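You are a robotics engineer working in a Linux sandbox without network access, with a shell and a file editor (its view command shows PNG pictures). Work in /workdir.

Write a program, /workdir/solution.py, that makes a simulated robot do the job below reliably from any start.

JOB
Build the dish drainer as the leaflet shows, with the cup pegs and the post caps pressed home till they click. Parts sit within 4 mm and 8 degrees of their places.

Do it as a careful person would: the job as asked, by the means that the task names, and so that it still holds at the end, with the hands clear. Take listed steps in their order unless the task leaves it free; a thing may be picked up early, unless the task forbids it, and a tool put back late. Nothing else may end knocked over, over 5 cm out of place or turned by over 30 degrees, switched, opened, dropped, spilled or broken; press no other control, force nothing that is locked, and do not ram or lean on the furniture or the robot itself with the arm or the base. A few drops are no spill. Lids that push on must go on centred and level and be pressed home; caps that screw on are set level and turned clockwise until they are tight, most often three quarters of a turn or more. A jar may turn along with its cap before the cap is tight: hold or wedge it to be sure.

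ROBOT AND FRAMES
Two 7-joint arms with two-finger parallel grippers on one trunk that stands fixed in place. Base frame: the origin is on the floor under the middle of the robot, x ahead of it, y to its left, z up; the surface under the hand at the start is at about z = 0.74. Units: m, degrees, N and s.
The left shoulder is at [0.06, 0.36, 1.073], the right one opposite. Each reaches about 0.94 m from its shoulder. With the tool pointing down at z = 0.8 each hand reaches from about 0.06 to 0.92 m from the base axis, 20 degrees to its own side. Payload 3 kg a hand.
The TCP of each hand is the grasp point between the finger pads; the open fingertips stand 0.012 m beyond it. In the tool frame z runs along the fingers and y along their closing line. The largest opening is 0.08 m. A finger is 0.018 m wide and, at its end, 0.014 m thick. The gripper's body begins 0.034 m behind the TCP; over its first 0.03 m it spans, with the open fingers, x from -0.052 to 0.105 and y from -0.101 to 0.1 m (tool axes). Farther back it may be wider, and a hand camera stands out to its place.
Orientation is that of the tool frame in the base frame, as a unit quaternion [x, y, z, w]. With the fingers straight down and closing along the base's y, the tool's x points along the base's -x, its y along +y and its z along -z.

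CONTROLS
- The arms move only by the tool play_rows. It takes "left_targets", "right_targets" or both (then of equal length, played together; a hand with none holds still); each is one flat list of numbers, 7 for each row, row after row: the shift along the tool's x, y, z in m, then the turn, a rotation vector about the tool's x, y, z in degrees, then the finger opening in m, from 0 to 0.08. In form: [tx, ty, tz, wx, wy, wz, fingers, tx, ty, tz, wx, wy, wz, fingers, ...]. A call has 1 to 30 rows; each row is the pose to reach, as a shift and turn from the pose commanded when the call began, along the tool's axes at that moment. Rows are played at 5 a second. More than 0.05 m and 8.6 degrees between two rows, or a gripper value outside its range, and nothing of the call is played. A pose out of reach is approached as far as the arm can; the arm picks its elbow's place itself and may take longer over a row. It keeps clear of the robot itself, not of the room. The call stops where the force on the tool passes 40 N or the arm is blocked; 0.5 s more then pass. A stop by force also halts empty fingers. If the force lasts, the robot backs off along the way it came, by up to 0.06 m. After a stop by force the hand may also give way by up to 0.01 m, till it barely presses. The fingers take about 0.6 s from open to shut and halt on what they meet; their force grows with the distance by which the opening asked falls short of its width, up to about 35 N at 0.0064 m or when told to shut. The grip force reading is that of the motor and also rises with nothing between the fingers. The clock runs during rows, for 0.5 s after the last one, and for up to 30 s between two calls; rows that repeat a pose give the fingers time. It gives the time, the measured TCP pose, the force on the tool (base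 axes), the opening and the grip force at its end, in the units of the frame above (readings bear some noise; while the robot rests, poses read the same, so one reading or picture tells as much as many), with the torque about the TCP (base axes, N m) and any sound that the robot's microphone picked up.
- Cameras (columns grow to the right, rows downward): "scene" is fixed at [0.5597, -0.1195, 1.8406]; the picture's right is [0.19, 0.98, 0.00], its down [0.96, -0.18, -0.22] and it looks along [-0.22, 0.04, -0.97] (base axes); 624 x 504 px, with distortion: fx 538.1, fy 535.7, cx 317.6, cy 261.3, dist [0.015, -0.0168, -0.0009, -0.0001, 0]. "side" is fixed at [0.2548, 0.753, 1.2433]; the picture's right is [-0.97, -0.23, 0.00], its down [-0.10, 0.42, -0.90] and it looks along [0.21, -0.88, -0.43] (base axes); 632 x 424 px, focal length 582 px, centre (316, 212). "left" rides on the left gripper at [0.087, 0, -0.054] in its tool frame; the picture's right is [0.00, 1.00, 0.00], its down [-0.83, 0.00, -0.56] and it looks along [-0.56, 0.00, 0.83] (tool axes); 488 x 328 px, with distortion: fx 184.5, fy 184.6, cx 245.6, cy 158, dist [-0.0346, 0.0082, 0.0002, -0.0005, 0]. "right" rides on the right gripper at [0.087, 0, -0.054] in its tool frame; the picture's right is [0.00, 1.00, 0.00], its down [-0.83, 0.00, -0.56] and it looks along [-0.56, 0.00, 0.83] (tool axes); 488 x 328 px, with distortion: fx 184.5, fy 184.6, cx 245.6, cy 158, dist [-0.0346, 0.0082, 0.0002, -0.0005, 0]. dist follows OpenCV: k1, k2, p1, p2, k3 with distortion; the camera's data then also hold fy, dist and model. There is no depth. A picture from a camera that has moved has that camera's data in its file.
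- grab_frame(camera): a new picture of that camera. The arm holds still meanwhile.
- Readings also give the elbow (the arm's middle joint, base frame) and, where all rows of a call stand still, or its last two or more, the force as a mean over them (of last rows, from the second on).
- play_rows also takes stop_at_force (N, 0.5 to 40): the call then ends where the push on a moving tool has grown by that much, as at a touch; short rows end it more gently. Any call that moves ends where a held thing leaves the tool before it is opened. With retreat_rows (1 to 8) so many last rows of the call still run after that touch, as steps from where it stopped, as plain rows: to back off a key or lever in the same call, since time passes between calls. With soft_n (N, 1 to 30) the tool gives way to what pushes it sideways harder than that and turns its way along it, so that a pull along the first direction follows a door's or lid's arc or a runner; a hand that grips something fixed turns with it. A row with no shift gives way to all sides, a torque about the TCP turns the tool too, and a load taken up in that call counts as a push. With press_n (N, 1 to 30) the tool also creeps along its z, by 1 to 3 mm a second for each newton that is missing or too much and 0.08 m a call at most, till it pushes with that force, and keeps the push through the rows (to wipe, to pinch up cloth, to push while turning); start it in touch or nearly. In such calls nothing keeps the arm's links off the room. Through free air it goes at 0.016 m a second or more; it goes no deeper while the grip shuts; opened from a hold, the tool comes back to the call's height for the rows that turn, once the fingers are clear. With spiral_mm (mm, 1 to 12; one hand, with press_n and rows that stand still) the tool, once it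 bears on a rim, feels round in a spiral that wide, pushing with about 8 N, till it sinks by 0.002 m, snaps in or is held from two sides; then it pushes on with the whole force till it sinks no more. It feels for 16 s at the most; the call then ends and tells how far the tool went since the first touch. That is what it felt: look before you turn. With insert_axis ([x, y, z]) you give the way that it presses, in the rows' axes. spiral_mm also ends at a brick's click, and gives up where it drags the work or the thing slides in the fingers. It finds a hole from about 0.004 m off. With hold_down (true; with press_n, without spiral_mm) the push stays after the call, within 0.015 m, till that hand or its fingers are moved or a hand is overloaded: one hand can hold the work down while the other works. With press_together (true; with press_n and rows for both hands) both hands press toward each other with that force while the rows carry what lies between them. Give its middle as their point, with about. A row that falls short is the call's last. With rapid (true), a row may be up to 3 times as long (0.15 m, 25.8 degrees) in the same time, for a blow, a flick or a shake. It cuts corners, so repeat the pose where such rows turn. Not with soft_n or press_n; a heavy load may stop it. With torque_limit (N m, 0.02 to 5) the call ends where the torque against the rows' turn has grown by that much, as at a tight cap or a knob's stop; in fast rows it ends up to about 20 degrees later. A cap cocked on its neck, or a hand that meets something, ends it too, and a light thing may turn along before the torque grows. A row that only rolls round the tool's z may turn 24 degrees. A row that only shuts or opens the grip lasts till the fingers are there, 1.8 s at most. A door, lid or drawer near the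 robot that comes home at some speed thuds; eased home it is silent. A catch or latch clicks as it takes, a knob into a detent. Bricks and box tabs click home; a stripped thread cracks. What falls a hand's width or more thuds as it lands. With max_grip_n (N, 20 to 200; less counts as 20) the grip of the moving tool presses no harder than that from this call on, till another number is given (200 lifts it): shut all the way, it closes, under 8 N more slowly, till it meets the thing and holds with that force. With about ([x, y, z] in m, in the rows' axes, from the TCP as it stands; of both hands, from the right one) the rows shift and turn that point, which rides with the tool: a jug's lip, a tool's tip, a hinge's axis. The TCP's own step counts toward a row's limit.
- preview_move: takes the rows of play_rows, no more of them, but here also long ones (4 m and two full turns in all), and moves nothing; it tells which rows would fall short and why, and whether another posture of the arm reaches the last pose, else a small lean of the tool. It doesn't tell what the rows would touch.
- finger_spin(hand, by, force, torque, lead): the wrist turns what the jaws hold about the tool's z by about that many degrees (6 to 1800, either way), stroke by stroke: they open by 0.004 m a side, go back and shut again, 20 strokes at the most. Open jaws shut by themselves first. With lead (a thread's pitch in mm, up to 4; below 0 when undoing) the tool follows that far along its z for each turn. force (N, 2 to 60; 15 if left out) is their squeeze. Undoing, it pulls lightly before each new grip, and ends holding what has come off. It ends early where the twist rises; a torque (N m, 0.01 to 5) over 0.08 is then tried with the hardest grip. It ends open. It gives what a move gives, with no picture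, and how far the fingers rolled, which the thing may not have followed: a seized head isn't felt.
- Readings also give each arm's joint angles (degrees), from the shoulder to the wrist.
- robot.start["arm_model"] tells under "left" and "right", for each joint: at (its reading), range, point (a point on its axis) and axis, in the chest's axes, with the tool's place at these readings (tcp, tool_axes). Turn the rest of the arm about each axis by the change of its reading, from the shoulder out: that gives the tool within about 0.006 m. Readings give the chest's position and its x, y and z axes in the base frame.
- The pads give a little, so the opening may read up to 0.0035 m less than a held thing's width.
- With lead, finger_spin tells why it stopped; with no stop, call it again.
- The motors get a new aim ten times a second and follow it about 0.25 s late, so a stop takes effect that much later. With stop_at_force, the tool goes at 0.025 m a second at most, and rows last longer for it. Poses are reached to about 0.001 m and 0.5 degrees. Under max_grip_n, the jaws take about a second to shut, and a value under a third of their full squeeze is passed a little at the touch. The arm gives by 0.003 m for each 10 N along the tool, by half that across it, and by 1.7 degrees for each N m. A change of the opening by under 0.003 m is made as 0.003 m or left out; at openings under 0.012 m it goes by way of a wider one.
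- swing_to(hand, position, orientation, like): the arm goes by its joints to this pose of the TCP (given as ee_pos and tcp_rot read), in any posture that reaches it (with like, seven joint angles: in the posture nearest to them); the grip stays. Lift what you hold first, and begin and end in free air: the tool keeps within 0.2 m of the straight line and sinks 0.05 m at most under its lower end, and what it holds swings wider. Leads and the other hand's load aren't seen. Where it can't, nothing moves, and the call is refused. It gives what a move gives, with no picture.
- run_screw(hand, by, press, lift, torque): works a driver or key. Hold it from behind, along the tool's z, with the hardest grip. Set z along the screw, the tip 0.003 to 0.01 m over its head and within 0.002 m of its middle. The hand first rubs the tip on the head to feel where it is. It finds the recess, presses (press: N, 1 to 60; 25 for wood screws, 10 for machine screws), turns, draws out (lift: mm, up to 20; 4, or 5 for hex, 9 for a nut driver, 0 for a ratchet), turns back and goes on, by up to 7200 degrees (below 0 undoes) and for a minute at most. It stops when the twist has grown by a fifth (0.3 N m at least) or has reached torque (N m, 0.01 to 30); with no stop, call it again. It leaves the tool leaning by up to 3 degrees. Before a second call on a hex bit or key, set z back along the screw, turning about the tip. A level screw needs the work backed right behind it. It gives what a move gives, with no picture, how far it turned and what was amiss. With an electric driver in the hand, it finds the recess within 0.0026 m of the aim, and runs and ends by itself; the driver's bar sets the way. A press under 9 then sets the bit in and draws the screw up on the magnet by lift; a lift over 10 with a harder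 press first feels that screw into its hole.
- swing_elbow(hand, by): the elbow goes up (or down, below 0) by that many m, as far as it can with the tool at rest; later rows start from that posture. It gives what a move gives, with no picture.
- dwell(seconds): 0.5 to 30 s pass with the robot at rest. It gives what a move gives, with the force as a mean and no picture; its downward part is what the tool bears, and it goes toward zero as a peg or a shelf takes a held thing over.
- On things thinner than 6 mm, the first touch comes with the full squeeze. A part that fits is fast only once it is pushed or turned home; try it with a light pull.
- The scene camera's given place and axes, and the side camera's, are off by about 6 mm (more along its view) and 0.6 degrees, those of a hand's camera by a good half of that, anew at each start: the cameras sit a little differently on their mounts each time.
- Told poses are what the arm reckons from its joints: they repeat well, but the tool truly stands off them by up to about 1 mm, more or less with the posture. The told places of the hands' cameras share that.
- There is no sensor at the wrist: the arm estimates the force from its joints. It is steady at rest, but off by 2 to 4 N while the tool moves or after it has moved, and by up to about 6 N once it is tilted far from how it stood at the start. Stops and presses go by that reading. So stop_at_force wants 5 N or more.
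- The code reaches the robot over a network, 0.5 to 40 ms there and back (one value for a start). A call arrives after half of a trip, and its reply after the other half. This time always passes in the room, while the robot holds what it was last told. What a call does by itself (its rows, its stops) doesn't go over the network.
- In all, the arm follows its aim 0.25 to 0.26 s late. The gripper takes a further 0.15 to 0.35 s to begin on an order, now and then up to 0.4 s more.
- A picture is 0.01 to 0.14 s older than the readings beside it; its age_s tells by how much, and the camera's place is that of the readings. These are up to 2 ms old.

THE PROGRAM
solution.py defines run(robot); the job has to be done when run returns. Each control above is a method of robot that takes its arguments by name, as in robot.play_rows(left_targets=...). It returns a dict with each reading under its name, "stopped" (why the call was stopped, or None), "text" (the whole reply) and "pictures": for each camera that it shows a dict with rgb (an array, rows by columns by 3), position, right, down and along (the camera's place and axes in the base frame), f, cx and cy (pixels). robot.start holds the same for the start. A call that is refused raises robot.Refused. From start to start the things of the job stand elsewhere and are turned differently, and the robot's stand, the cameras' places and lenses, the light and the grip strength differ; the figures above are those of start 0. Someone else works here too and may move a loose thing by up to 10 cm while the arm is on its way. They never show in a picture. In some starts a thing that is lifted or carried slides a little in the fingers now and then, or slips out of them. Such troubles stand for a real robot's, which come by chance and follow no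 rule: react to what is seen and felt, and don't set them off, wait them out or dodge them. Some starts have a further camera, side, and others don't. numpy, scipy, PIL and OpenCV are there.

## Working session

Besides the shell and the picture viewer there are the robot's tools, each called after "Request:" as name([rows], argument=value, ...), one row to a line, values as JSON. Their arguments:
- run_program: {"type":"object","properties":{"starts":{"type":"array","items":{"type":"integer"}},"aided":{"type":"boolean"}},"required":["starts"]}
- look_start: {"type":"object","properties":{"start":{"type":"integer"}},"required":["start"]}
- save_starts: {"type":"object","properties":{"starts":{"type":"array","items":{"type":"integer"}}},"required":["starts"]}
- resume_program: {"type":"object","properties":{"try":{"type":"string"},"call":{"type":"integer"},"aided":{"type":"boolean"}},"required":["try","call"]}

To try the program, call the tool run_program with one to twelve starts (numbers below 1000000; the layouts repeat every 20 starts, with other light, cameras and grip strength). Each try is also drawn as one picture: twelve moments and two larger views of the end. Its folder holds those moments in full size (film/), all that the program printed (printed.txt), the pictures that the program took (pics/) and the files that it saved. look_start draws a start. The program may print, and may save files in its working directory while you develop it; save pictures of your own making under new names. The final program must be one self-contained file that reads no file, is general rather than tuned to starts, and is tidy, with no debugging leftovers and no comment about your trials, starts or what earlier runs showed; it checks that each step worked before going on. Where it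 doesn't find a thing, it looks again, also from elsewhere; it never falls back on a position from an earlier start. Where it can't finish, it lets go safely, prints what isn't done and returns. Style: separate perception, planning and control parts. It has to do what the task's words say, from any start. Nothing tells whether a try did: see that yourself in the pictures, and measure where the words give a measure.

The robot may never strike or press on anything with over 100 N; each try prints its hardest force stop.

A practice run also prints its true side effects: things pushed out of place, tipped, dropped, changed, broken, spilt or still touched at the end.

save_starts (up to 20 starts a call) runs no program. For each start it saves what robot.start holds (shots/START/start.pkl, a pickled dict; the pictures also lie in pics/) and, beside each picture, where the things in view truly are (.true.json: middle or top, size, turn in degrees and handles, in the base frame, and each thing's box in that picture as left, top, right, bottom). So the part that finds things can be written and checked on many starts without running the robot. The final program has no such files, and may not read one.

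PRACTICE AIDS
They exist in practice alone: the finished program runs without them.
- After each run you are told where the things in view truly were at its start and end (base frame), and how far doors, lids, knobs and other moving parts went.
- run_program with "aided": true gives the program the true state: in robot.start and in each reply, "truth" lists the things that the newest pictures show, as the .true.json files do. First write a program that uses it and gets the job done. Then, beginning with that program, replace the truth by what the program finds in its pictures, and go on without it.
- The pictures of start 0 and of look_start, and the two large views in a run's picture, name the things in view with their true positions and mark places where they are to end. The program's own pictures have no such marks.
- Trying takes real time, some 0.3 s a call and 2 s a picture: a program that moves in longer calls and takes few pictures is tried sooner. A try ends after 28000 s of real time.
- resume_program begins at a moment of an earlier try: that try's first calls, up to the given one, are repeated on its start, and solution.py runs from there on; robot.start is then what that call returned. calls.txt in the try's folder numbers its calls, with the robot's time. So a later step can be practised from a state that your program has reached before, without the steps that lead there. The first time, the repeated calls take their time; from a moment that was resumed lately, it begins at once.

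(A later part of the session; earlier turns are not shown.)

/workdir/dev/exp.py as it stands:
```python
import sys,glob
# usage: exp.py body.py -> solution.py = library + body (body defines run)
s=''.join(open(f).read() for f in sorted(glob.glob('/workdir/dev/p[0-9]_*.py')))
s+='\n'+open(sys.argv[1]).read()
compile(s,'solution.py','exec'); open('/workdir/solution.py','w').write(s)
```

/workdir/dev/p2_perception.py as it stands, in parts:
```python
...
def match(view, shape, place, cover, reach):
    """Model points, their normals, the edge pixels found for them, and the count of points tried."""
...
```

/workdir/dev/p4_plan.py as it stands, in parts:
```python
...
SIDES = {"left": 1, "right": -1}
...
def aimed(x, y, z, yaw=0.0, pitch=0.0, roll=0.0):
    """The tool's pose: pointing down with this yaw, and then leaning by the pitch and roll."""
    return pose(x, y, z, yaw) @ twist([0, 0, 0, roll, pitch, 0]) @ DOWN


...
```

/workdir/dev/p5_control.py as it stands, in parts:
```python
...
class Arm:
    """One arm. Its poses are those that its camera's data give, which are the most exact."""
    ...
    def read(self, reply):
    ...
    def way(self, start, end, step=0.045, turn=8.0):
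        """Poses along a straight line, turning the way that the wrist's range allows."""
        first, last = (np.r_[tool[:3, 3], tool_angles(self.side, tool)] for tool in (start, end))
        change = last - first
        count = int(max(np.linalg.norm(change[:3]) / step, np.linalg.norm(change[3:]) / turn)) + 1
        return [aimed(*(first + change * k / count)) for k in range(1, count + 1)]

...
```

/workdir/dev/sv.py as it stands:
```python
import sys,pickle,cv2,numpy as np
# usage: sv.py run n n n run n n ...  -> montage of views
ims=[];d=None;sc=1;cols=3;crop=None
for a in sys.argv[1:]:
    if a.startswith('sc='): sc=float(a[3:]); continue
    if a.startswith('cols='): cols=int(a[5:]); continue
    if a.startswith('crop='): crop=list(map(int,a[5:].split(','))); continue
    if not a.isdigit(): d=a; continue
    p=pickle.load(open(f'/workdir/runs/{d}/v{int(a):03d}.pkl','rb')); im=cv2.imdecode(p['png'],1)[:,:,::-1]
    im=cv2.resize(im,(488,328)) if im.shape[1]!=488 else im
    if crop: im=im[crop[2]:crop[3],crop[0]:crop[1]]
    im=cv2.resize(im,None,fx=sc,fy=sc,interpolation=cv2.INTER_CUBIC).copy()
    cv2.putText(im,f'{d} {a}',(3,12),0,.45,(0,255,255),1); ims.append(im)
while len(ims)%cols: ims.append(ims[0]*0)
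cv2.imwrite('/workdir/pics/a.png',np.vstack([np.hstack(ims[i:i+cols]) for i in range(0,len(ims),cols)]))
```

```bash
cd /workdir; for s in 3 6 10; do echo == $s; grep -n "SLIP\|HUNT\|FOUND\|stray\|RESCUE\|LAY\|TROUBLE\|lying\|touch\|ASIDE" runs/017_start$s/log.txt | cut -d: -f2- | cut -c1-170 | uniq | head -60; done
```

```text
== 3
015 ASIDE side rail 0 right (0.3896 -0.0545 0.7400 -3.5) (0.3796 -0.0545 0.7400 -3.5) [0.8 t0 o33] [0.8 t0 o33]
032 SLIP plate hoop (0.5551 -0.2424 0.9694 179.7)
032 TROUBLE a plate hoop has gone astray
032 HUNT plate hoop [0.56 -0.24 0.97]
037    stray plate hoop [0.57 -0.44 0.79] 0 0.94 124 False True
037    stray plate hoop [0.57 -0.3 0.79] 5 0.94 271 False True
037    stray plate hoop [0.78 -0.35 0.74] 87 0.91 564 True False
037    stray plate hoop [0.75 -0.05 0.72] 36 0.58 551 True False
037    stray plate hoop [0.74 -0.13 0.72] 37 0.57 599 True False
037    stray plate hoop [0.72 -0.18 0.79] 168 0.51 594 True False
037 HUNT plate hoop [0.42 -0.22 0.74]
042    stray plate hoop [0.56 -0.3 0.79] 6 0.91 278 False True
042    stray plate hoop [0.57 -0.44 0.79] 1 0.86 115 False True
042    stray plate hoop [0.67 -0.16 0.84] 63 0.54 253 True False
042 HUNT plate hoop [0.42 -0.52 0.74]
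047    stray plate hoop [0.56 -0.3 0.79] 5 0.85 221 False True
047    stray plate hoop [0.57 -0.44 0.79] 0 0.85 139 False True
047    stray plate hoop [0.61 -0.25 0.72] 23 0.59 324 True False
047    stray plate hoop [0.6 -0.23 0.74] 61 0.55 415 True False
047    stray plate hoop [0.57 -0.22 0.77] 102 0.53 484 True False
047 HUNT plate hoop [0.42 0.08 0.74]
052    stray plate hoop [0.57 -0.3 0.79] 7 0.88 242 False True
052    stray plate hoop [0.67 -0.14 0.86] 82 0.54 287 True False
052 HUNT plate hoop [0.42 0.38 0.74]
057    stray plate hoop [0.54 0.5 0.72] 26 0.61 611 True False
057    stray plate hoop [0.65 0.65 0.78] 53 0.56 578 True True
057    stray plate hoop [0.54 0.57 0.71] 17 0.54 591 True False
062    stray plate hoop [0.76 0.66 0.78] 32 0.63 597 True False
062    stray plate hoop [0.67 0.6 0.82] 107 0.54 639 True False
062    stray plate hoop [0.66 0.65 0.79] 60 0.52 644 True False
078 HUNT plate hoop [0.53 -0.08 0.74]
083    stray plate hoop [0.74 -0.18 0.72] 44 0.56 585 True False
083    stray plate hoop [0.74 -0.17 0.72] 44 0.55 581 True False
083    stray plate hoop [0.7 -0.12 0.78] 148 0.52 425 True False
083 HUNT plate hoop [0.42 -0.22 0.74]
088    stray plate hoop [0.3 -0.04 0.75] 8 0.56 460 True False
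088    stray plate hoop [0.67 -0.18 0.8] 142 0.51 255 True False
088    stray plate hoop [0.71 -0.19 0.76] 54 0.51 284 True False
088 HUNT plate hoop [0.42 0.08 0.74]
093    stray plate hoop [0.7 -0.14 0.78] 53 0.56 544 True True
093    stray plate hoop [0.67 -0.14 0.86] 89 0.51 269 True False
098    stray plate hoop [0.65 -0.08 0.77] 129 0.69 605 True False
098    stray plate hoop [0.65 -0.03 0.77] 133 0.68 596 True False
098    stray plate hoop [0.64 -0.1 0.72] 40 0.67 599 True False
098    stray plate hoop [0.64 -0.19 0.72] 54 0.64 611 True False
098    stray plate hoop [0.71 -0.12 0.77] 122 0.63 633 True False
098    stray plate hoop [0.64 -0.18 0.78] 153 0.59 649 True False
098    stray plate hoop [0.7 -0.14 0.73] 72 0.51 640 True False
098 HUNT plate hoop [0.42 -0.52 0.74]
103    stray plate hoop [0.31 -0.32 0.88] 167 0.59 308 True True
103    stray plate hoop [0.47 -0.28 0.8] 148 0.56 586 True True
103    stray plate hoop [0.57 -0.22 0.77] 107 0.54 608 True False
113 HUNT plate hoop [0.42 0.38 0.74]
118    stray plate hoop [0.55 0.5 0.71] 24 0.61 606 True False
118    stray plate hoop [0.65 0.65 0.78] 53 0.57 577 True True
118 TROUBLE no plate hoop was found
118 HUNT plate hoop [0.53 -0.08 0.74]
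123    stray plate hoop [0.74 -0.17 0.72] 44 0.58 571 True False
123    stray plate hoop [0.74 -0.19 0.72] 44 0.56 599 True False
123    stray plate hoop [0.77 -0.04 0.74] 63 0.52 393 True False
== 6
015 ASIDE side rail 0 left (0.3473 -0.0866 0.7400 2.5) (0.3323 -0.0866 0.7400 2.5) [0.8 t180 o33] [0.8 t180 o33]
108 TROUBLE the hand did not get to its place
108 LAY corner post (0.3010 0.1448 0.7786 -1.4) [-181 60 0] 70
110 HUNT corner post [0.34 0.14 0.77]
115    stray corner post [0.54 0.22 0.81] 0 0.89 133 False True
115    stray corner post [0.54 0.18 0.81] 0 0.86 160 False True
115    stray corner post [0.61 -0.13 0.86] 105 0.69 350 True True
115    stray corner post [0.61 -0.13 0.86] 104 0.68 351 True True
115    stray corner post [0.61 0.37 0.79] 86 0.51 626 True False
115 HUNT corner post [0.42 0.08 0.74]
120    stray corner post [0.54 0.18 0.81] 0 0.98 144 False True
120    stray corner post [0.54 0.22 0.81] 0 0.95 146 False True
120    stray corner post [0.62 -0.13 0.86] 105 0.67 357 True True
120    stray corner post [0.61 -0.13 0.86] 105 0.65 357 False True
120    stray corner post [0.6 -0.15 0.83] 84 0.56 676 True True
120    stray corner post [0.58 0.36 0.81] 79 0.56 582 True True
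120    stray corner post [0.62 -0.16 0.81] 98 0.54 683 True False
120    stray corner post [0.61 -0.16 0.82] 92 0.53 666 True False
120    stray corner post [0.6 -0.17 0.82] 89 0.52 662 True False
120    stray corner post [0.59 -0.15 0.84] 89 0.51 661 False False
125    stray corner post [0.54 0.18 0.81] 1 0.9 139 False True
130    stray corner post [0.54 0.18 0.81] 1 0.85 147 False True
135    stray corner post [0.54 0.22 0.81] 0 0.93 144 False True
135    stray corner post [0.54 0.18 0.81] 1 0.92 141 False True
135    stray corner post [0.59 0.37 0.8] 79 0.64 603 True True
135    stray corner post [0.6 0.37 0.79] 81 0.63 611 True True
135    stray corner post [0.61 0.38 0.78] 81 0.62 619 False True
135    stray corner post [0.59 0.36 0.81] 83 0.57 624 False True
135    stray corner post [0.59 0.36 0.81] 83 0.56 620 False True
135    stray corner post [0.58 0.36 0.82] 81 0.56 611 True True
135    stray corner post [0.58 0.36 0.82] 81 0.56 611 False True
135    stray corner post [0.62 0.39 0.77] 96 0.52 642 True False
135 FOUND corner post [0.59 0.37 0.8] 79 true [58.3 144 -8.38] 0
135 RESCUE corner post 1 left 8.2 False [0 0 120] [9.81 -34.1 0] 0.0212
135 TROUBLE the hand did not get to its place
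135 RESCUE corner post 1 left 9.4 False [0 0 120] [17.2 -32.9 -15.6] 0.0212
135 TROUBLE the hand did not get to its place
135 RESCUE corner post 1 left 9.6 False [0 0 120] [9.81 -19.1 0] 0.0212
135 TROUBLE the hand did not get to its place
135 RESCUE corner post 1 left 10.0 False [0 0 120] [4.46 -18.3 15] 0.0212
135 TROUBLE the hand did not get to its place
135 RESCUE corner post 1 left 10.3 False [0 0 120] [9.81 -49.1 0] 0.0212
135 TROUBLE the hand did not get to its place
135 RESCUE corner post 1 left 10.4 False [0 0 120] [6.42 -3.6 14.7] 0.0212
135 TROUBLE the hand did not get to its place
135 RESCUE corner post 1 left 10.6 False [0 0 120] [15.2 -18.3 -15] 0.0212
135 TROUBLE the hand did not get to its place
135 RESCUE corner post 1 left 10.8 False [0 0 120] [2.42 -32.9 15.6] 0.0212
135 TROUBLE the hand did not get to its place
135 RESCUE corner post 1 left 11.0 False [0 0 95] [2.42 -32.9 15.6] 0.03
135 TROUBLE the hand did not get to its place
135 RESCUE corner post 1 left 11.0 False [0 0 95] [9.81 -49.1 0] 0.03
135 TROUBLE the hand did not get to its place
135 RESCUE corner post 1 right 11.6 False [0 0 120] [9.81 -49.1 0] 0.0212
135 TROUBLE the hand did not get to its place
135 RESCUE corner post 1 left 11.7 False [0 0 120] [9.81 -4.06 0] 0.0212
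135 TROUBLE the hand did not get to its place
135 RESCUE corner post 1 left 11.7 False [0 0 120] [-176 18.3 -15] 0.0212
135 TROUBLE the hand did not get to its place
135 RESCUE corner post 1 left 11.8 False [0 0 120] [20.7 -15.8 -29.8] 0.0212
== 10
019 ASIDE post cap 0 left (0.3162 -0.0983 0.7400 -0.0) (0.3162 0.0417 0.7400 -0.0) [2.0 t270 o37] [0.3 t315 o37]
024 ASIDE side rail 0 left (0.4029 -0.1604 0.7400 0.3) (0.3229 -0.1604 0.7400 0.3) [3.0 t180 o26] [2.0 t180 o26]
065 SLIP cup peg (0.5634 -0.1653 0.9688 169.2)
065 TROUBLE a cup peg has gone astray
065 HUNT cup peg [0.56 -0.17 0.97]
070    stray cup peg [0.5 -0.2 0.76] 93 0.82 467 True True
070    stray cup peg [0.5 -0.2 0.76] 87 0.69 467 False True
070    stray cup peg [0.52 0.08 0.79] 2 0.83 69 False True
070    stray cup peg [0.51 0.13 0.79] 2 0.87 60 False True
070    stray cup peg [0.51 0.17 0.79] 2 0.91 35 False False
075    stray cup peg [0.5 -0.2 0.76] 91 0.86 468 True True
075    stray cup peg [0.5 -0.2 0.76] 91 0.85 468 False True
075 FOUND cup peg [0.5 -0.2 0.76] 91 true [-2.47 0.22 0.78] 92
075 RESCUE cup peg 0 right 2.8 True [-9.18 0 27.5] [21.1 -13.9 -0] 0.027000000000000003
076  lying (0.4587 -0.2134 0.7593 -158.9)|0.87,118 [-1.89 0.05 1.14 -0.08 0.58 -0.32]
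077  lying (0.4579 -0.2132 0.7602 -158.8)|0.86,237 [0.36 0.34 -0.83 0.1 0.39 0.36]
078  lying (0.4580 -0.2131 0.7602 -158.9)|0.85,347 [-0.0727 0.0362 0.0796 0.0019 0.0491 0.0072]
090 TROUBLE the hand did not get to its place
090 LAY cup peg (0.3590 0.1448 0.7987 80.0) [-100 -0 45] 46
092 HUNT cup peg [0.38 0.15 0.78]
097    stray cup peg [0.52 0.08 0.79] 0 0.96 77 False True
097    stray cup peg [0.53 0.38 0.75] 80 0.57 455 True True
097    stray cup peg [0.52 0.13 0.79] 0 0.88 58 False True
097    stray cup peg [0.53 0.39 0.74] 95 0.51 468 False False
102    stray cup peg [0.52 0.08 0.79] 0 0.89 66 False True
102    stray cup peg [0.53 0.38 0.76] 66 0.59 457 True True
102    stray cup peg [0.54 0.38 0.73] 33 0.56 402 True False
102    stray cup peg [0.53 0.46 0.75] 86 0.56 466 True True
102    stray cup peg [0.52 0.12 0.79] 0 0.86 64 False True
102    stray cup peg [0.54 0.46 0.75] 41 0.5 424 True False
102 FOUND cup peg [0.53 0.38 0.76] 66 true [-61.2 545 -37.9] 2
102 RESCUE cup peg 1 left 6.1 False [0 0 55] [-0.65 -6.32 0] 0.027000000000000003
103  lying (0.5723 0.3822 0.7426 179.0)|0.46,111 [1.71 -0.21 1.51 0.01 -2.79 0.01]
104  lying (0.5727 0.3828 0.7443 178.9)|0.48,221 [0.44 -0.15 0.46 -0.41 -2.49 -0.71]
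105  lying (0.5722 0.3824 0.7453 178.9)|0.50,319 [0.53 -0.1 -0.65 0.13 -0.47 0.23]
105 TROUBLE a cup peg has gone astray
105 HUNT cup peg [0.53 0.38 0.76]
110    stray cup peg [0.52 0.13 0.79] 1 0.96 72 False True
110    stray cup peg [0.53 0.46 0.75] 82 0.56 465 True False
110    stray cup peg [0.52 0.38 0.75] 85 0.55 465 True True
110    stray cup peg [0.52 0.38 0.75] 84 0.54 464 False False
110    stray cup peg [0.53 0.46 0.75] 83 0.54 465 True False
110    stray cup peg [0.52 0.08 0.79] 1 0.98 53 False True
110    stray cup peg [0.51 0.64 0.75] 83 0.5 463 True False
115    stray cup peg [0.52 0.08 0.79] 0 0.93 73 False True
115    stray cup peg [0.52 0.13 0.79] 0 0.92 72 False True
115    stray cup peg [0.53 0.45 0.76] 73 0.58 460 True True
115    stray cup peg [0.54 0.38 0.73] 35 0.56 402 True False
115    stray cup peg [0.53 0.38 0.75] 86 0.54 460 True False
115 FOUND cup peg [0.53 0.45 0.76] 73 true [-62.9 614 -38] 2
115 RESCUE cup peg 1 left 5.8 False [0 0 55] [5.17 2.34 0] 0.027000000000000003
116  lying (0.5734 0.4547 0.7425 -176.9)|0.49,112 [-1.62 2.38 1.41 0.92 3.11 3.44]
117  lying (0.5719 0.4549 0.7434 -177.1)|0.49,223 [0.9 0.54 -2.97 0.09 2.33 0.34]
118  lying (0.5717 0.4549 0.7434 -177.1)|0.44,323 [0.07 -0.13 -0.29 -0.05 0.39 -0.18]
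118 TROUBLE a cup peg has gone astray
118 HUNT cup peg [0.53 0.45 0.76]
123    stray cup peg [0.53 0.38 0.75] 84 0.53 464 True False
123    stray cup peg [0.51 0.64 0.75] 83 0.53 465 True False
123    stray cup peg [0.53 0.38 0.75] 85 0.52 464 True False
123    stray cup peg [0.52 0.12 0.79] 1 0.96 51 False True
```

```bash
cd /workdir; grep -n "^07[5-9]\|^08\|^09[0-2]" runs/017_start10/log.txt | cut -d: -f2- | cut -c1-220 | head -50; echo; grep "^10[5-9]" runs/017_start6/log.txt | cut -c1-220; python3 dev/sv.py cols=3 017_start10 78 79 80 81 82 83 84 90 92 017_start6 111 112 131
```

```text
075    stray cup peg [0.5 -0.2 0.76] 91 0.86 468 True True
075    stray cup peg [0.5 -0.2 0.76] 91 0.85 468 False True
075    stray cup peg [0.5 -0.2 0.76] 91 0.85 468 False True
075 FOUND cup peg [0.5 -0.2 0.76] 91 true [-2.47 0.22 0.78] 92
075 RESCUE cup peg 0 right 2.8 True [-9.18 0 27.5] [21.1 -13.9 -0] 0.027000000000000003
076  lying (0.4587 -0.2134 0.7593 -158.9)|0.87,118 [-1.89 0.05 1.14 -0.08 0.58 -0.32]
077  lying (0.4579 -0.2132 0.7602 -158.8)|0.86,237 [0.36 0.34 -0.83 0.1 0.39 0.36]
078  lying (0.4580 -0.2131 0.7602 -158.9)|0.85,347 [-0.0727 0.0362 0.0796 0.0019 0.0491 0.0072]
078  grip 0.0116 [-1.6 -0.4 1]
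079   route [0.48 -0.2 0.4 -0.2 0.36 0.05] 0.95
079 INSTALL cup peg 0 left 0.1 (0.3618 0.0592 0.9225 79.5) lean 0 [0.0 t270 o27] [0.0 t345 o27]
081  high (0.3634 0.0592 0.9224 -10.5)|0.95,106 [0.38 0.43]
082  low (0.3650 0.0590 0.9224 -10.5)|0.95,84 (0.3640 0.0591 0.9251 -10.5)|0.95,190 [0.29 -0.63]
082  grip 0.0123 [1.4 -1.4 1.8]
083    short right (0.3800 -0.6800 1.0800 180.0) [23.1 502 109 -40.5 -70.6 -49.5]
083   route [0.36 0.06 0.4 -0.2 0.59 -0.16] 1.034
084  base (0.5511 -0.1618 0.7408 3.9)|0.90,1041
085  base (0.5509 -0.1617 0.7408 3.9)|0.92,1421
085    ! left [heard: snap] stopped in row 19 (left hand): F (0.5898 -0.1634 0.8326 169.0) [2.6 -0.8 2.8]
085    push 0.8183 (0.5898 -0.1634 0.8326 169.0) [2.6 -0.8 2.8]
085  seated 2.3 1 [1.24 -0.36]
087  base (0.5510 -0.1619 0.7407 3.8)|0.86,1531
087  check (0.5889 -0.1627 0.7522 4.1)|0.66,157 [0.82 -0.14 0.8 0.96 1.28 0.21]
087 INSTALL cup peg 1 left 1.4 (0.5162 0.1714 0.7440 0.3) lean -10 [0.4 t345 o23] [0.1 t345 o27]
087    short right (0.3800 -0.6800 1.0800 180.0) [23 503 107 -40.6 -70.6 -49.7]
087    short right (0.3800 -0.6800 1.0800 180.0) [23 503 107 -40.6 -70.7 -49.5]
088  high (0.5164 0.1721 0.7448 -14.7)|0.92,96 [0.11 -0.05]
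089  low (0.5164 0.1723 0.7448 -14.7)|0.84,99 (0.5161 0.1723 0.7456 -14.7)|0.93,195 [0.08 -0.35]
089  grip 0.0123 [2.8 -0.5 2.6]
090   route [0.52 0.17 0.39 0.05 0.39 -0.07 0.4 -0.2 0.51 -0.17] 0.97
090    ! left [] stopped in row 14 (right hand): the force on the tool passed its limit at 40 N (the readings are from after the stop) (hand on the other arm) (0.4009 -0.1609 0.9708 167.5) [0.9 1.8 1.4]
090 TROUBLE the hand did not get to its place
090    short right (0.3800 -0.6800 1.0800 180.0) [23.7 501 108 -40.9 -70.8 -49]
090    short right (0.3800 -0.6800 1.0800 180.0) [23.7 501 108 -40.9 -70.8 -49]
090 LAY cup peg (0.3590 0.1448 0.7987 80.0) [-100 -0 45] 46
090   route [0.4 -0.16 0.36 0.14] 0.971
090    ! left [] stopped in row 4 (right hand): the force on the tool passed its limit at 45 N (the readings are from after the stop) (hand on the other arm) (0.4017 -0.1223 0.9768 161.2) [2.1 -1.6 2.4]
091    ! left [] stopped in row 1 (right hand): the arm was blocked (arm near the robot's body) (0.4010 -0.1252 0.9760 162.0) [0.7 -0.3 -1.2]
091    ! left [] stopped in row 4 (left hand): F (hand on the other arm) (0.4012 -0.1262 0.9714 162.0) [2.6 -1.8 0.5]
091    push 0.7967 (0.4012 -0.1262 0.9714 162.0) [2.6 -1.8 0.5]
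091    ! left [heard: thud]  (0.4009 -0.1254 0.9710 161.9) [0.7 -1.5 1.9]
092 HUNT cup peg [0.38 0.15 0.78]
092    short right (0.3800 -0.6800 1.0800 180.0) [27.6 507 109 -38.4 -72.5 -51.1]
092    short right (0.3800 -0.6800 1.0800 180.0) [27.6 507 109 -38.4 -72.5 -51.1]

105  base (0.4873 -0.1280 0.7384 -1.4)|0.81,574
105  check (0.5659 -0.2945 0.7498 -1.3)|0.83,249 [0.53 0.45 0.38 -0.01 -0.05 0.08]
105 INSTALL corner post 1 left 2.1 (0.5355 0.2691 0.7440 0.2) lean -10 [0.9 t300 o30] [0.2 t0 o30]
106  high (0.5368 0.2699 0.7448 -59.8)|0.95,131 [0.43 0.01]
107  low (0.5361 0.2700 0.7448 -59.8)|0.83,133 (0.5358 0.2696 0.7447 -59.8)|0.94,264 [-0.0461 -0.0117]
107  grip 0.0153 [-0.1 -1.2 -0.1]
108   route [0.54 0.27 0.34 0.1 0.34 -0.02 0.34 -0.15 0.4 -0.29] 1.007
108    short left (0.4011 -0.2910 0.9700 178.6) [61.1 175 -46.9 3.18 0.27 19.3]
108    short left (0.4011 -0.2910 0.9700 178.6) [60.2 175 -47 3.18 0.27 19.3]
108 TROUBLE the hand did not get to its place
108 LAY corner post (0.3010 0.1448 0.7786 -1.4) [-181 60 0] 70
108   route [0.34 -0.11 0.3 0.14] 1.006
108    short left (0.3010 0.1448 0.8786 -1.4) [110 15.2 -62.2 7.9 -3.68 -5.05]
108    short left (0.3010 0.1448 0.8786 -1.4) [111 16.2 -62.2 7.44 -3.78 -4.93]
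109    short left (0.3010 0.1448 0.7986 -1.4) [166 16.4 -93.8 7.25 -3.53 -4.37]
109    push 0.7766 (0.3024 0.1280 0.7769 6.7) [-0.6 0.3 0.3]
```

View /workdir/pics/a.png

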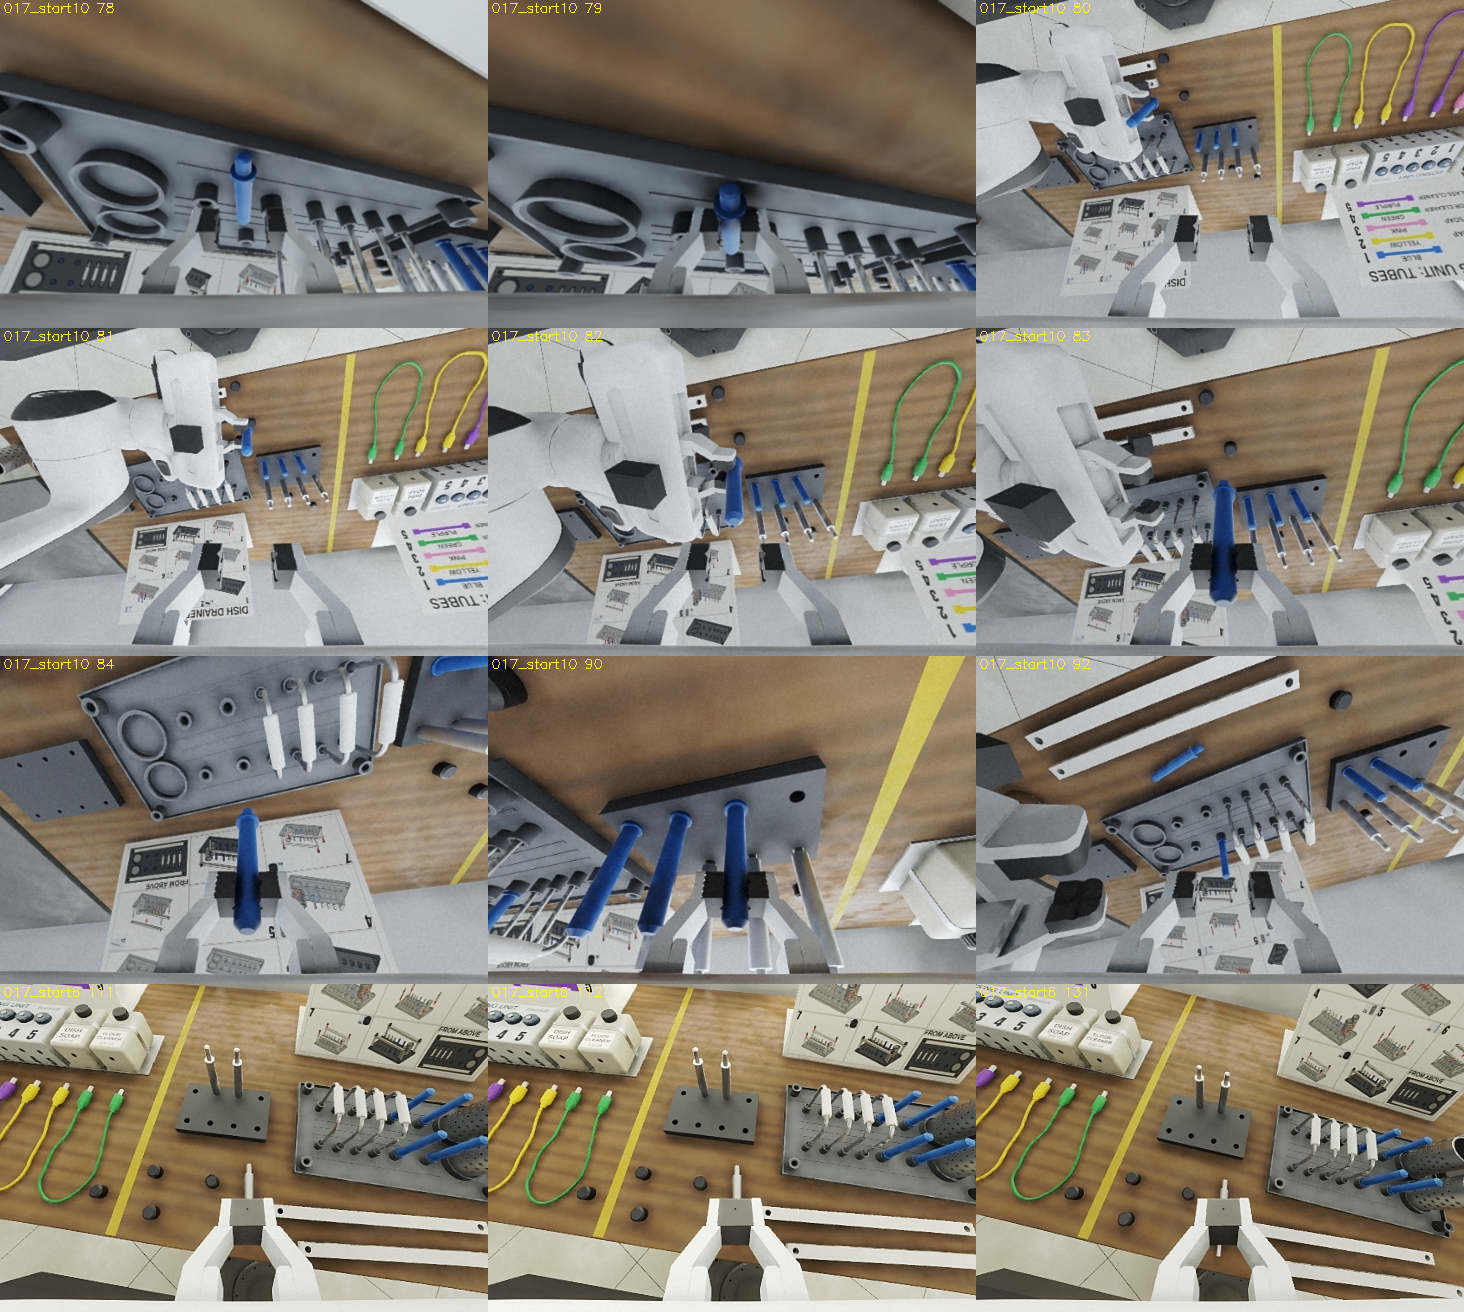

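```bash
cd /workdir; python3 - <<'EOF'
import re
for d,k in (('017_start6',108),('017_start10',83)):
    L=open(f'runs/{d}/calls.txt').read().splitlines()
    n=0
    for i,l in enumerate(L):
        if 'grab_frame' in l:
            n+=1
            if n==k: print('\n'.join(x[:200] for x in L[i-3:i+8])); print()
EOF
```

```text
289 513.0 s play_rows
290 516.3 s play_rows
291 518.0 s play_rows
292 518.0 s grab_frame
293 519.4 s play_rows
294 523.1 s play_rows
295 523.8 s play_rows
296 530.7 s play_rows
297 531.4 s play_rows
298 531.5 s grab_frame
299 532.9 s play_rows

219 427.1 s play_rows
220 428.7 s play_rows
221 430.8 s play_rows
222 430.8 s grab_frame
223 432.2 s play_rows
224 435.6 s play_rows
225 439.1 s play_rows
226 439.1 s grab_frame
227 444.1 s play_rows
228 444.1 s grab_frame
229 445.1 s play_rows
```

```bash
cd /workdir; cat > dev/e3.py <<'EOF'
def show(r, side):
    print([l for l in r['text'].splitlines() if not re.match(r'(left_|right_|chest|time)', l)], r[side + '_ee_pos'], r[side + '_joint angles'], r[side + '_elbow'])
import re
def run(robot):
    for side in SIDES: show(robot.start, side)
    side = 'left' if robot.start['left_gripper_width'] < .03 and robot.start['right_ee_pos'][1] < -.5 else 'right'
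    a = Arm(robot, side); a.opening = 0.0 if side == 'left' else .028
    goal = aimed(0.4, -0.29, 1.0) if side == 'left' else aimed(0.38, -0.68, 1.08)
    rows = a.rows(a.way(a.aim, goal)[:30])
    r = robot.preview_move(**rows); print(r['text'][:900])
    r = robot.play_rows(**rows); show(r, side)
EOF
python3 dev/exp.py dev/e3.py
```

```text
(no output)
```

Request:
resume_program(try="017_start6", call=294)

```text
start 6: the program ran to its end; ended at 524 s after 2 calls; force stops 0; side effects: dr post0 is still touched; picture: runs/018_start6/film.png
truly, at the start (base frame, m): drainer base middle [0.487, -0.127, 0.755], turned -92.0 degrees; plate hoop middle [0.516, -0.351, 0.791], turned -90.0 degrees; corner post middle [0.536, 0.269, 0.809], turned -90.0 degrees; plate hoop middle [0.516, -0.397, 0.791], turned -90.0 degrees; corner post middle [0.536, 0.223, 0.809], turned -90.0 degrees; plate hoop middle [0.516, -0.443, 0.791], turned -90.0 degrees; corner post middle [0.536, 0.177, 0.809], turned -90.0 degrees; plate hoop middle [0.516, -0.489, 0.791], turned -90.0 degrees; corner post middle [0.536, 0.131, 0.809], turned -90.0 degrees; cutlery pot middle [0.309, -0.422, 0.79], turned 168.0 degrees; side rail middle [0.285, -0.133, 0.747], turned -86.0 degrees; cutlery pot middle [0.353, -0.523, 0.79], turned -119.0 degrees; side rail middle [0.347, -0.086, 0.747], turned -88.0 degrees; cup peg middle [0.466, 0.269, 0.792], turned -90.0 degrees; post cap middle [0.362, 0.304, 0.749], turned 38.0 degrees; cup peg middle [0.466, 0.223, 0.792], turned -90.0 degrees
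truly, at the end (base frame, m): drainer base middle [0.487, -0.127, 0.755], turned -92.0 degrees; plate hoop middle [0.491, 0.013, 0.797], turned -91.0 degrees; corner post middle [0.338, -0.115, 0.968], turned -51.0 degrees; plate hoop middle [0.49, -0.021, 0.797], turned -92.0 degrees; corner post middle [0.536, 0.223, 0.809], turned -90.0 degrees; plate hoop middle [0.489, -0.053, 0.797], turned -92.0 degrees; corner post middle [0.536, 0.177, 0.809], turned -90.0 degrees; plate hoop middle [0.489, -0.087, 0.797], turned -92.0 degrees; corner post middle [0.565, -0.294, 0.816], turned -151.0 degrees; cutlery pot middle [0.45, -0.252, 0.8], turned 47.0 degrees; side rail middle [0.285, -0.133, 0.747], turned -86.0 degrees; cutlery pot middle [0.518, -0.254, 0.8], turned -91.0 degrees; side rail middle [0.332, -0.087, 0.747], turned -87.0 degrees; cup peg middle [0.526, -0.132, 0.799], turned -107.0 degrees; post cap middle [0.362, 0.304, 0.749], turned 38.0 degrees; cup peg middle [0.45, -0.13, 0.799], turned -107.0 degrees
['left hand out of reach, approached as far as the arm can: row 15 (row 15: the arm would meet the other arm; short by 0.041 m and 5.0 degrees)', "left joints allow a turn about the tool's z of: [30.0, -10.0]"] [0.3369, -0.1149, 1.0053] [-34.2, -25.3, 92.5, 128.1, 27.0, 46.0, 21.2] [-0.008, 0.214, 1.357]
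['left hand out of reach, approached as far as the arm can: row 15 (row 15: the arm would meet the other arm; short by 0.041 m and 5.0 degrees)', "left joints allow a turn about the tool's z of: [30.0, -10.0]"] [0.3786, -0.6789, 1.0791] [-122.2, -47.5, 64.4, 132.6, 43.2, 77.5, -79.3] [0.234, -0.2231, 1.3128]
left hand would fall short: row 1, 2, 3, 4, 5 (row 1: the arm would meet the other arm; short by 0.037 m and 5.0 degrees; no clear posture reaches the last pose from here; it does with the tool turned by [-30.0, 0.0, 0.0] degrees about the base axes)
['left hand out of reach, approached as far as the arm can: row 1 (row 1: the arm would meet the other arm; short by 0.037 m and 5.0 degrees)', "left joints allow a turn about the tool's z of: [30.0, -10.0]"] [0.3373, -0.1148, 1.0053] [-34.3, -25.3, 92.5, 128.1, 26.9, 46.0, 21.1] [-0.008, 0.214, 1.357]
```

Request:
resume_program(try="017_start10", call=224)

```text
start 10: the program ran to its end; ended at 436 s after 2 calls; force stops 0; side effects: dr peg0 is still touched; picture: runs/019_start10/film.png
truly, at the start (base frame, m): drainer base middle [0.551, -0.16, 0.755], turned -86.0 degrees; plate hoop middle [0.566, -0.401, 0.791], turned -90.0 degrees; corner post middle [0.586, 0.219, 0.809], turned -90.0 degrees; plate hoop middle [0.566, -0.447, 0.791], turned -90.0 degrees; corner post middle [0.586, 0.173, 0.809], turned -90.0 degrees; plate hoop middle [0.566, -0.493, 0.791], turned -90.0 degrees; corner post middle [0.586, 0.127, 0.809], turned -90.0 degrees; plate hoop middle [0.566, -0.539, 0.791], turned -90.0 degrees; corner post middle [0.586, 0.081, 0.809], turned -90.0 degrees; cutlery pot middle [0.393, -0.445, 0.79], turned -44.0 degrees; side rail middle [0.365, -0.169,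 0.747], turned -90.0 degrees; cutlery pot middle [0.363, -0.568, 0.79], turned 151.0 degrees; side rail middle [0.403, -0.16, 0.747], turned -90.0 degrees; cup peg middle [0.516, 0.219, 0.792], turned -90.0 degrees; post cap middle [0.317, -0.097, 0.749], turned 142.0 degrees; cup peg middle [0.516, 0.173, 0.792], turned -90.0 degrees
truly, at the end (base frame, m): drainer base middle [0.551, -0.16, 0.755], turned -86.0 degrees; plate hoop middle [0.542, -0.019, 0.797], turned -86.0 degrees; corner post middle [0.586, 0.219, 0.809], turned -90.0 degrees; plate hoop middle [0.544, -0.055, 0.797], turned -86.0 degrees; corner post middle [0.586, 0.173, 0.809], turned -90.0 degrees; plate hoop middle [0.546, -0.09, 0.797], turned -86.0 degrees; corner post middle [0.586, 0.127, 0.809], turned -90.0 degrees; plate hoop middle [0.548, -0.123, 0.797], turned -86.0 degrees; corner post middle [0.586, 0.081, 0.809], turned -90.0 degrees; cutlery pot middle [0.393, -0.445, 0.79], turned -44.0 degrees; side rail middle [0.365, -0.169, 0.747], turned -90.0 degrees; cutlery pot middle [0.363, -0.568, 0.79], turned 151.0 degrees; side rail middle [0.323, -0.16, 0.747], turned -90.0 degrees; cup peg middle [0.364, 0.059, 1.001], turned -113.0 degrees; post cap middle [0.317, 0.042, 0.749], turned -173.0 degrees; cup peg middle [0.516, 0.173, 0.792], turned -90.0 degrees
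["right hand out of reach, approached as far as the arm can: row 5 (row 5: the arm would meet the robot's body; short by 0.028 m and 5.0 degrees)", "right joints allow a turn about the tool's z of: [0.0, -20.0]"] [0.3626, 0.0585, 1.0338] [-19.8, -37.6, 60.2, 141.9, 36.1, 64.1, 5.6] [-0.067, 0.2378, 1.3482]
["right hand out of reach, approached as far as the arm can: row 5 (row 5: the arm would meet the robot's body; short by 0.028 m and 5.0 degrees)", "right joints allow a turn about the tool's z of: [0.0, -20.0]"] [0.3577, -0.1784, 0.9715] [-110.7, 52.4, 111.9, 173.8, 122.5, 23.4, -185.3] [0.0488, -0.6041, 1.2899]
right hand would fall short: row 1, 2, 3, 4, 5, 6, 7, 8, 9, 10, 11, 12, 13 (row 1: the arm would meet the robot's body; short by 0.04 m and 8.0 degrees; another posture of the arm reaches the last pose)
["right hand out of reach, approached as far as the arm can: row 1 (row 1: the arm would meet the robot's body; short by 0.04 m and 8.0 degrees)", "right joints allow a turn about the tool's z of: [0.0, -20.0]"] [0.3578, -0.1782, 0.9714] [-110.7, 52.6, 111.8, 173.8, 122.2, 23.4, -185.1] [0.0487, -0.604, 1.2891]
```

```bash
cd /workdir; cat > dev/e3.py <<'EOF'
def show(r, side):
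    print([l[:150] for l in r['text'].splitlines() if not re.match(r'(left_|right_|chest|left joints|right joints)', l)], r[side + '_ee_pos'], r[side + '_joint angles'], r[side + '_elbow'])
import re
def run(robot):
    if robot.start['right_ee_pos'][1] < -.5:
        for side in ('right', 'right', 'left'): show(robot.swing_elbow(hand=side, by=0.2), side)
        a = Arm(robot, 'left'); a.opening = 0.0
        r = robot.play_rows(**a.rows(a.way(a.aim, aimed(0.34, -0.15, 1.0)) + a.way(aimed(0.34, -0.15, 1.0), aimed(0.4, -0.29, 1.0)))); show(r, 'left')
    show(robot.swing_to(hand='right', position=[0.38, -0.68, 1.08], orientation=[0, 1, 0, 0], like=[-45, 0, 0, 135, 0, 45, -45]), 'right')
EOF
python3 dev/exp.py dev/e3.py
```

```text
(no output)
```

Request:
resume_program(try="017_start6", call=294)

```text
start 6: the program ran to its end; ended at 530 s after 5 calls; force stops 0; side effects: dr post0 is still touched; picture: runs/020_start6/film.png
truly, at the start (base frame, m): drainer base middle [0.487, -0.127, 0.755], turned -92.0 degrees; plate hoop middle [0.516, -0.351, 0.791], turned -90.0 degrees; corner post middle [0.536, 0.269, 0.809], turned -90.0 degrees; plate hoop middle [0.516, -0.397, 0.791], turned -90.0 degrees; corner post middle [0.536, 0.223, 0.809], turned -90.0 degrees; plate hoop middle [0.516, -0.443, 0.791], turned -90.0 degrees; corner post middle [0.536, 0.177, 0.809], turned -90.0 degrees; plate hoop middle [0.516, -0.489, 0.791], turned -90.0 degrees; corner post middle [0.536, 0.131, 0.809], turned -90.0 degrees; cutlery pot middle [0.309, -0.422, 0.79], turned 168.0 degrees; side rail middle [0.285, -0.133, 0.747], turned -86.0 degrees; cutlery pot middle [0.353, -0.523, 0.79], turned -119.0 degrees; side rail middle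 [0.347, -0.086, 0.747], turned -88.0 degrees; cup peg middle [0.466, 0.269, 0.792], turned -90.0 degrees; post cap middle [0.362, 0.304, 0.749], turned 38.0 degrees; cup peg middle [0.466, 0.223, 0.792], turned -90.0 degrees
truly, at the end (base frame, m): drainer base middle [0.487, -0.127, 0.755], turned -92.0 degrees; plate hoop middle [0.491, 0.013, 0.797], turned -91.0 degrees; corner post middle [0.395, -0.29, 0.964], turned -30.0 degrees; plate hoop middle [0.49, -0.021, 0.797], turned -92.0 degrees; corner post middle [0.536, 0.223, 0.809], turned -90.0 degrees; plate hoop middle [0.489, -0.053, 0.797], turned -92.0 degrees; corner post middle [0.536, 0.177, 0.809], turned -90.0 degrees; plate hoop middle [0.489, -0.087, 0.797], turned -92.0 degrees; corner post middle [0.565, -0.294, 0.816], turned -151.0 degrees; cutlery pot middle [0.45, -0.252, 0.8], turned 47.0 degrees; side rail middle [0.285, -0.133, 0.747], turned -86.0 degrees; cutlery pot middle [0.518, -0.254, 0.8], turned -91.0 degrees; side rail middle [0.332, -0.087, 0.747], turned -87.0 degrees; cup peg middle [0.526, -0.132, 0.799], turned -107.0 degrees; post cap middle [0.362, 0.304, 0.749], turned 38.0 degrees; cup peg middle [0.45, -0.13, 0.799], turned -107.0 degrees
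['time: 525.0', 'right hand out of reach, approached as far as the arm can: row 1'] [0.3784, -0.6791, 1.079] [-68.9, -18.3, 22.2, 135.7, 8.1, 61.7, -51.5] [0.0789, -0.3239, 1.3969]
['time: 525.8', 'right hand out of reach, approached as far as the arm can: row 1'] [0.3787, -0.6788, 1.079] [-68.9, -18.4, 22.3, 135.7, 8.1, 61.7, -51.5] [0.0799, -0.3238, 1.3971]
['time: 527.1', 'left hand out of reach, approached as far as the arm can: row 1'] [0.3374, -0.1144, 1.0058] [-38.9, -8.6, 99.1, 129.3, 3.6, 41.8, 37.5] [0.0641, 0.2591, 1.3841]
['time: 529.0'] [0.4012, -0.2891, 0.9999] [-85.1, -48.8, 129.4, 72.5, 37.0, 75.0, 45.4] [0.0999, 0.083, 1.242]
['time: 530.3'] [0.3802, -0.6805, 1.0797] [-46.2, -16.6, 1.0, 135.4, 0.7, 61.3, -45.5] [0.0532, -0.3512, 1.3989]
```

Request:
resume_program(try="017_start10", call=224)

```text
start 10: the program ran to its end; ended at 440 s after 1 calls; force stops 0; side effects: dr peg0 is still touched; picture: runs/021_start10/film.png
truly, at the start (base frame, m): drainer base middle [0.551, -0.16, 0.755], turned -86.0 degrees; plate hoop middle [0.566, -0.401, 0.791], turned -90.0 degrees; corner post middle [0.586, 0.219, 0.809], turned -90.0 degrees; plate hoop middle [0.566, -0.447, 0.791], turned -90.0 degrees; corner post middle [0.586, 0.173, 0.809], turned -90.0 degrees; plate hoop middle [0.566, -0.493, 0.791], turned -90.0 degrees; corner post middle [0.586, 0.127, 0.809], turned -90.0 degrees; plate hoop middle [0.566, -0.539, 0.791], turned -90.0 degrees; corner post middle [0.586, 0.081, 0.809], turned -90.0 degrees; cutlery pot middle [0.393, -0.445, 0.79], turned -44.0 degrees; side rail middle [0.365, -0.169, 0.747], turned -90.0 degrees; cutlery pot middle [0.363, -0.568, 0.79], turned 151.0 degrees; side rail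 middle [0.403, -0.16, 0.747], turned -90.0 degrees; cup peg middle [0.516, 0.219, 0.792], turned -90.0 degrees; post cap middle [0.317, -0.097, 0.749], turned 142.0 degrees; cup peg middle [0.516, 0.173, 0.792], turned -90.0 degrees
truly, at the end (base frame, m): drainer base middle [0.551, -0.16, 0.755], turned -86.0 degrees; plate hoop middle [0.542, -0.019, 0.797], turned -86.0 degrees; corner post middle [0.586, 0.219, 0.809], turned -90.0 degrees; plate hoop middle [0.544, -0.055, 0.797], turned -86.0 degrees; corner post middle [0.586, 0.173, 0.809], turned -90.0 degrees; plate hoop middle [0.546, -0.09, 0.797], turned -86.0 degrees; corner post middle [0.586, 0.127, 0.809], turned -90.0 degrees; plate hoop middle [0.548, -0.123, 0.797], turned -86.0 degrees; corner post middle [0.586, 0.081, 0.809], turned -90.0 degrees; cutlery pot middle [0.393, -0.445, 0.79], turned -44.0 degrees; side rail middle [0.365, -0.169, 0.747], turned -90.0 degrees; cutlery pot middle [0.363, -0.568, 0.79], turned 151.0 degrees; side rail middle [0.323, -0.16, 0.747], turned -90.0 degrees; cup peg middle [0.363, 0.059, 1.001], turned -113.0 degrees; post cap middle [0.317, 0.042, 0.749], turned -173.0 degrees; cup peg middle [0.516, 0.173, 0.792], turned -90.0 degrees
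['time: 440.1'] [0.3796, -0.68, 1.0802] [-46.0, -16.7, 1.0, 135.4, 0.1, 61.4, -45.3] [0.0527, -0.351, 1.3991]
```

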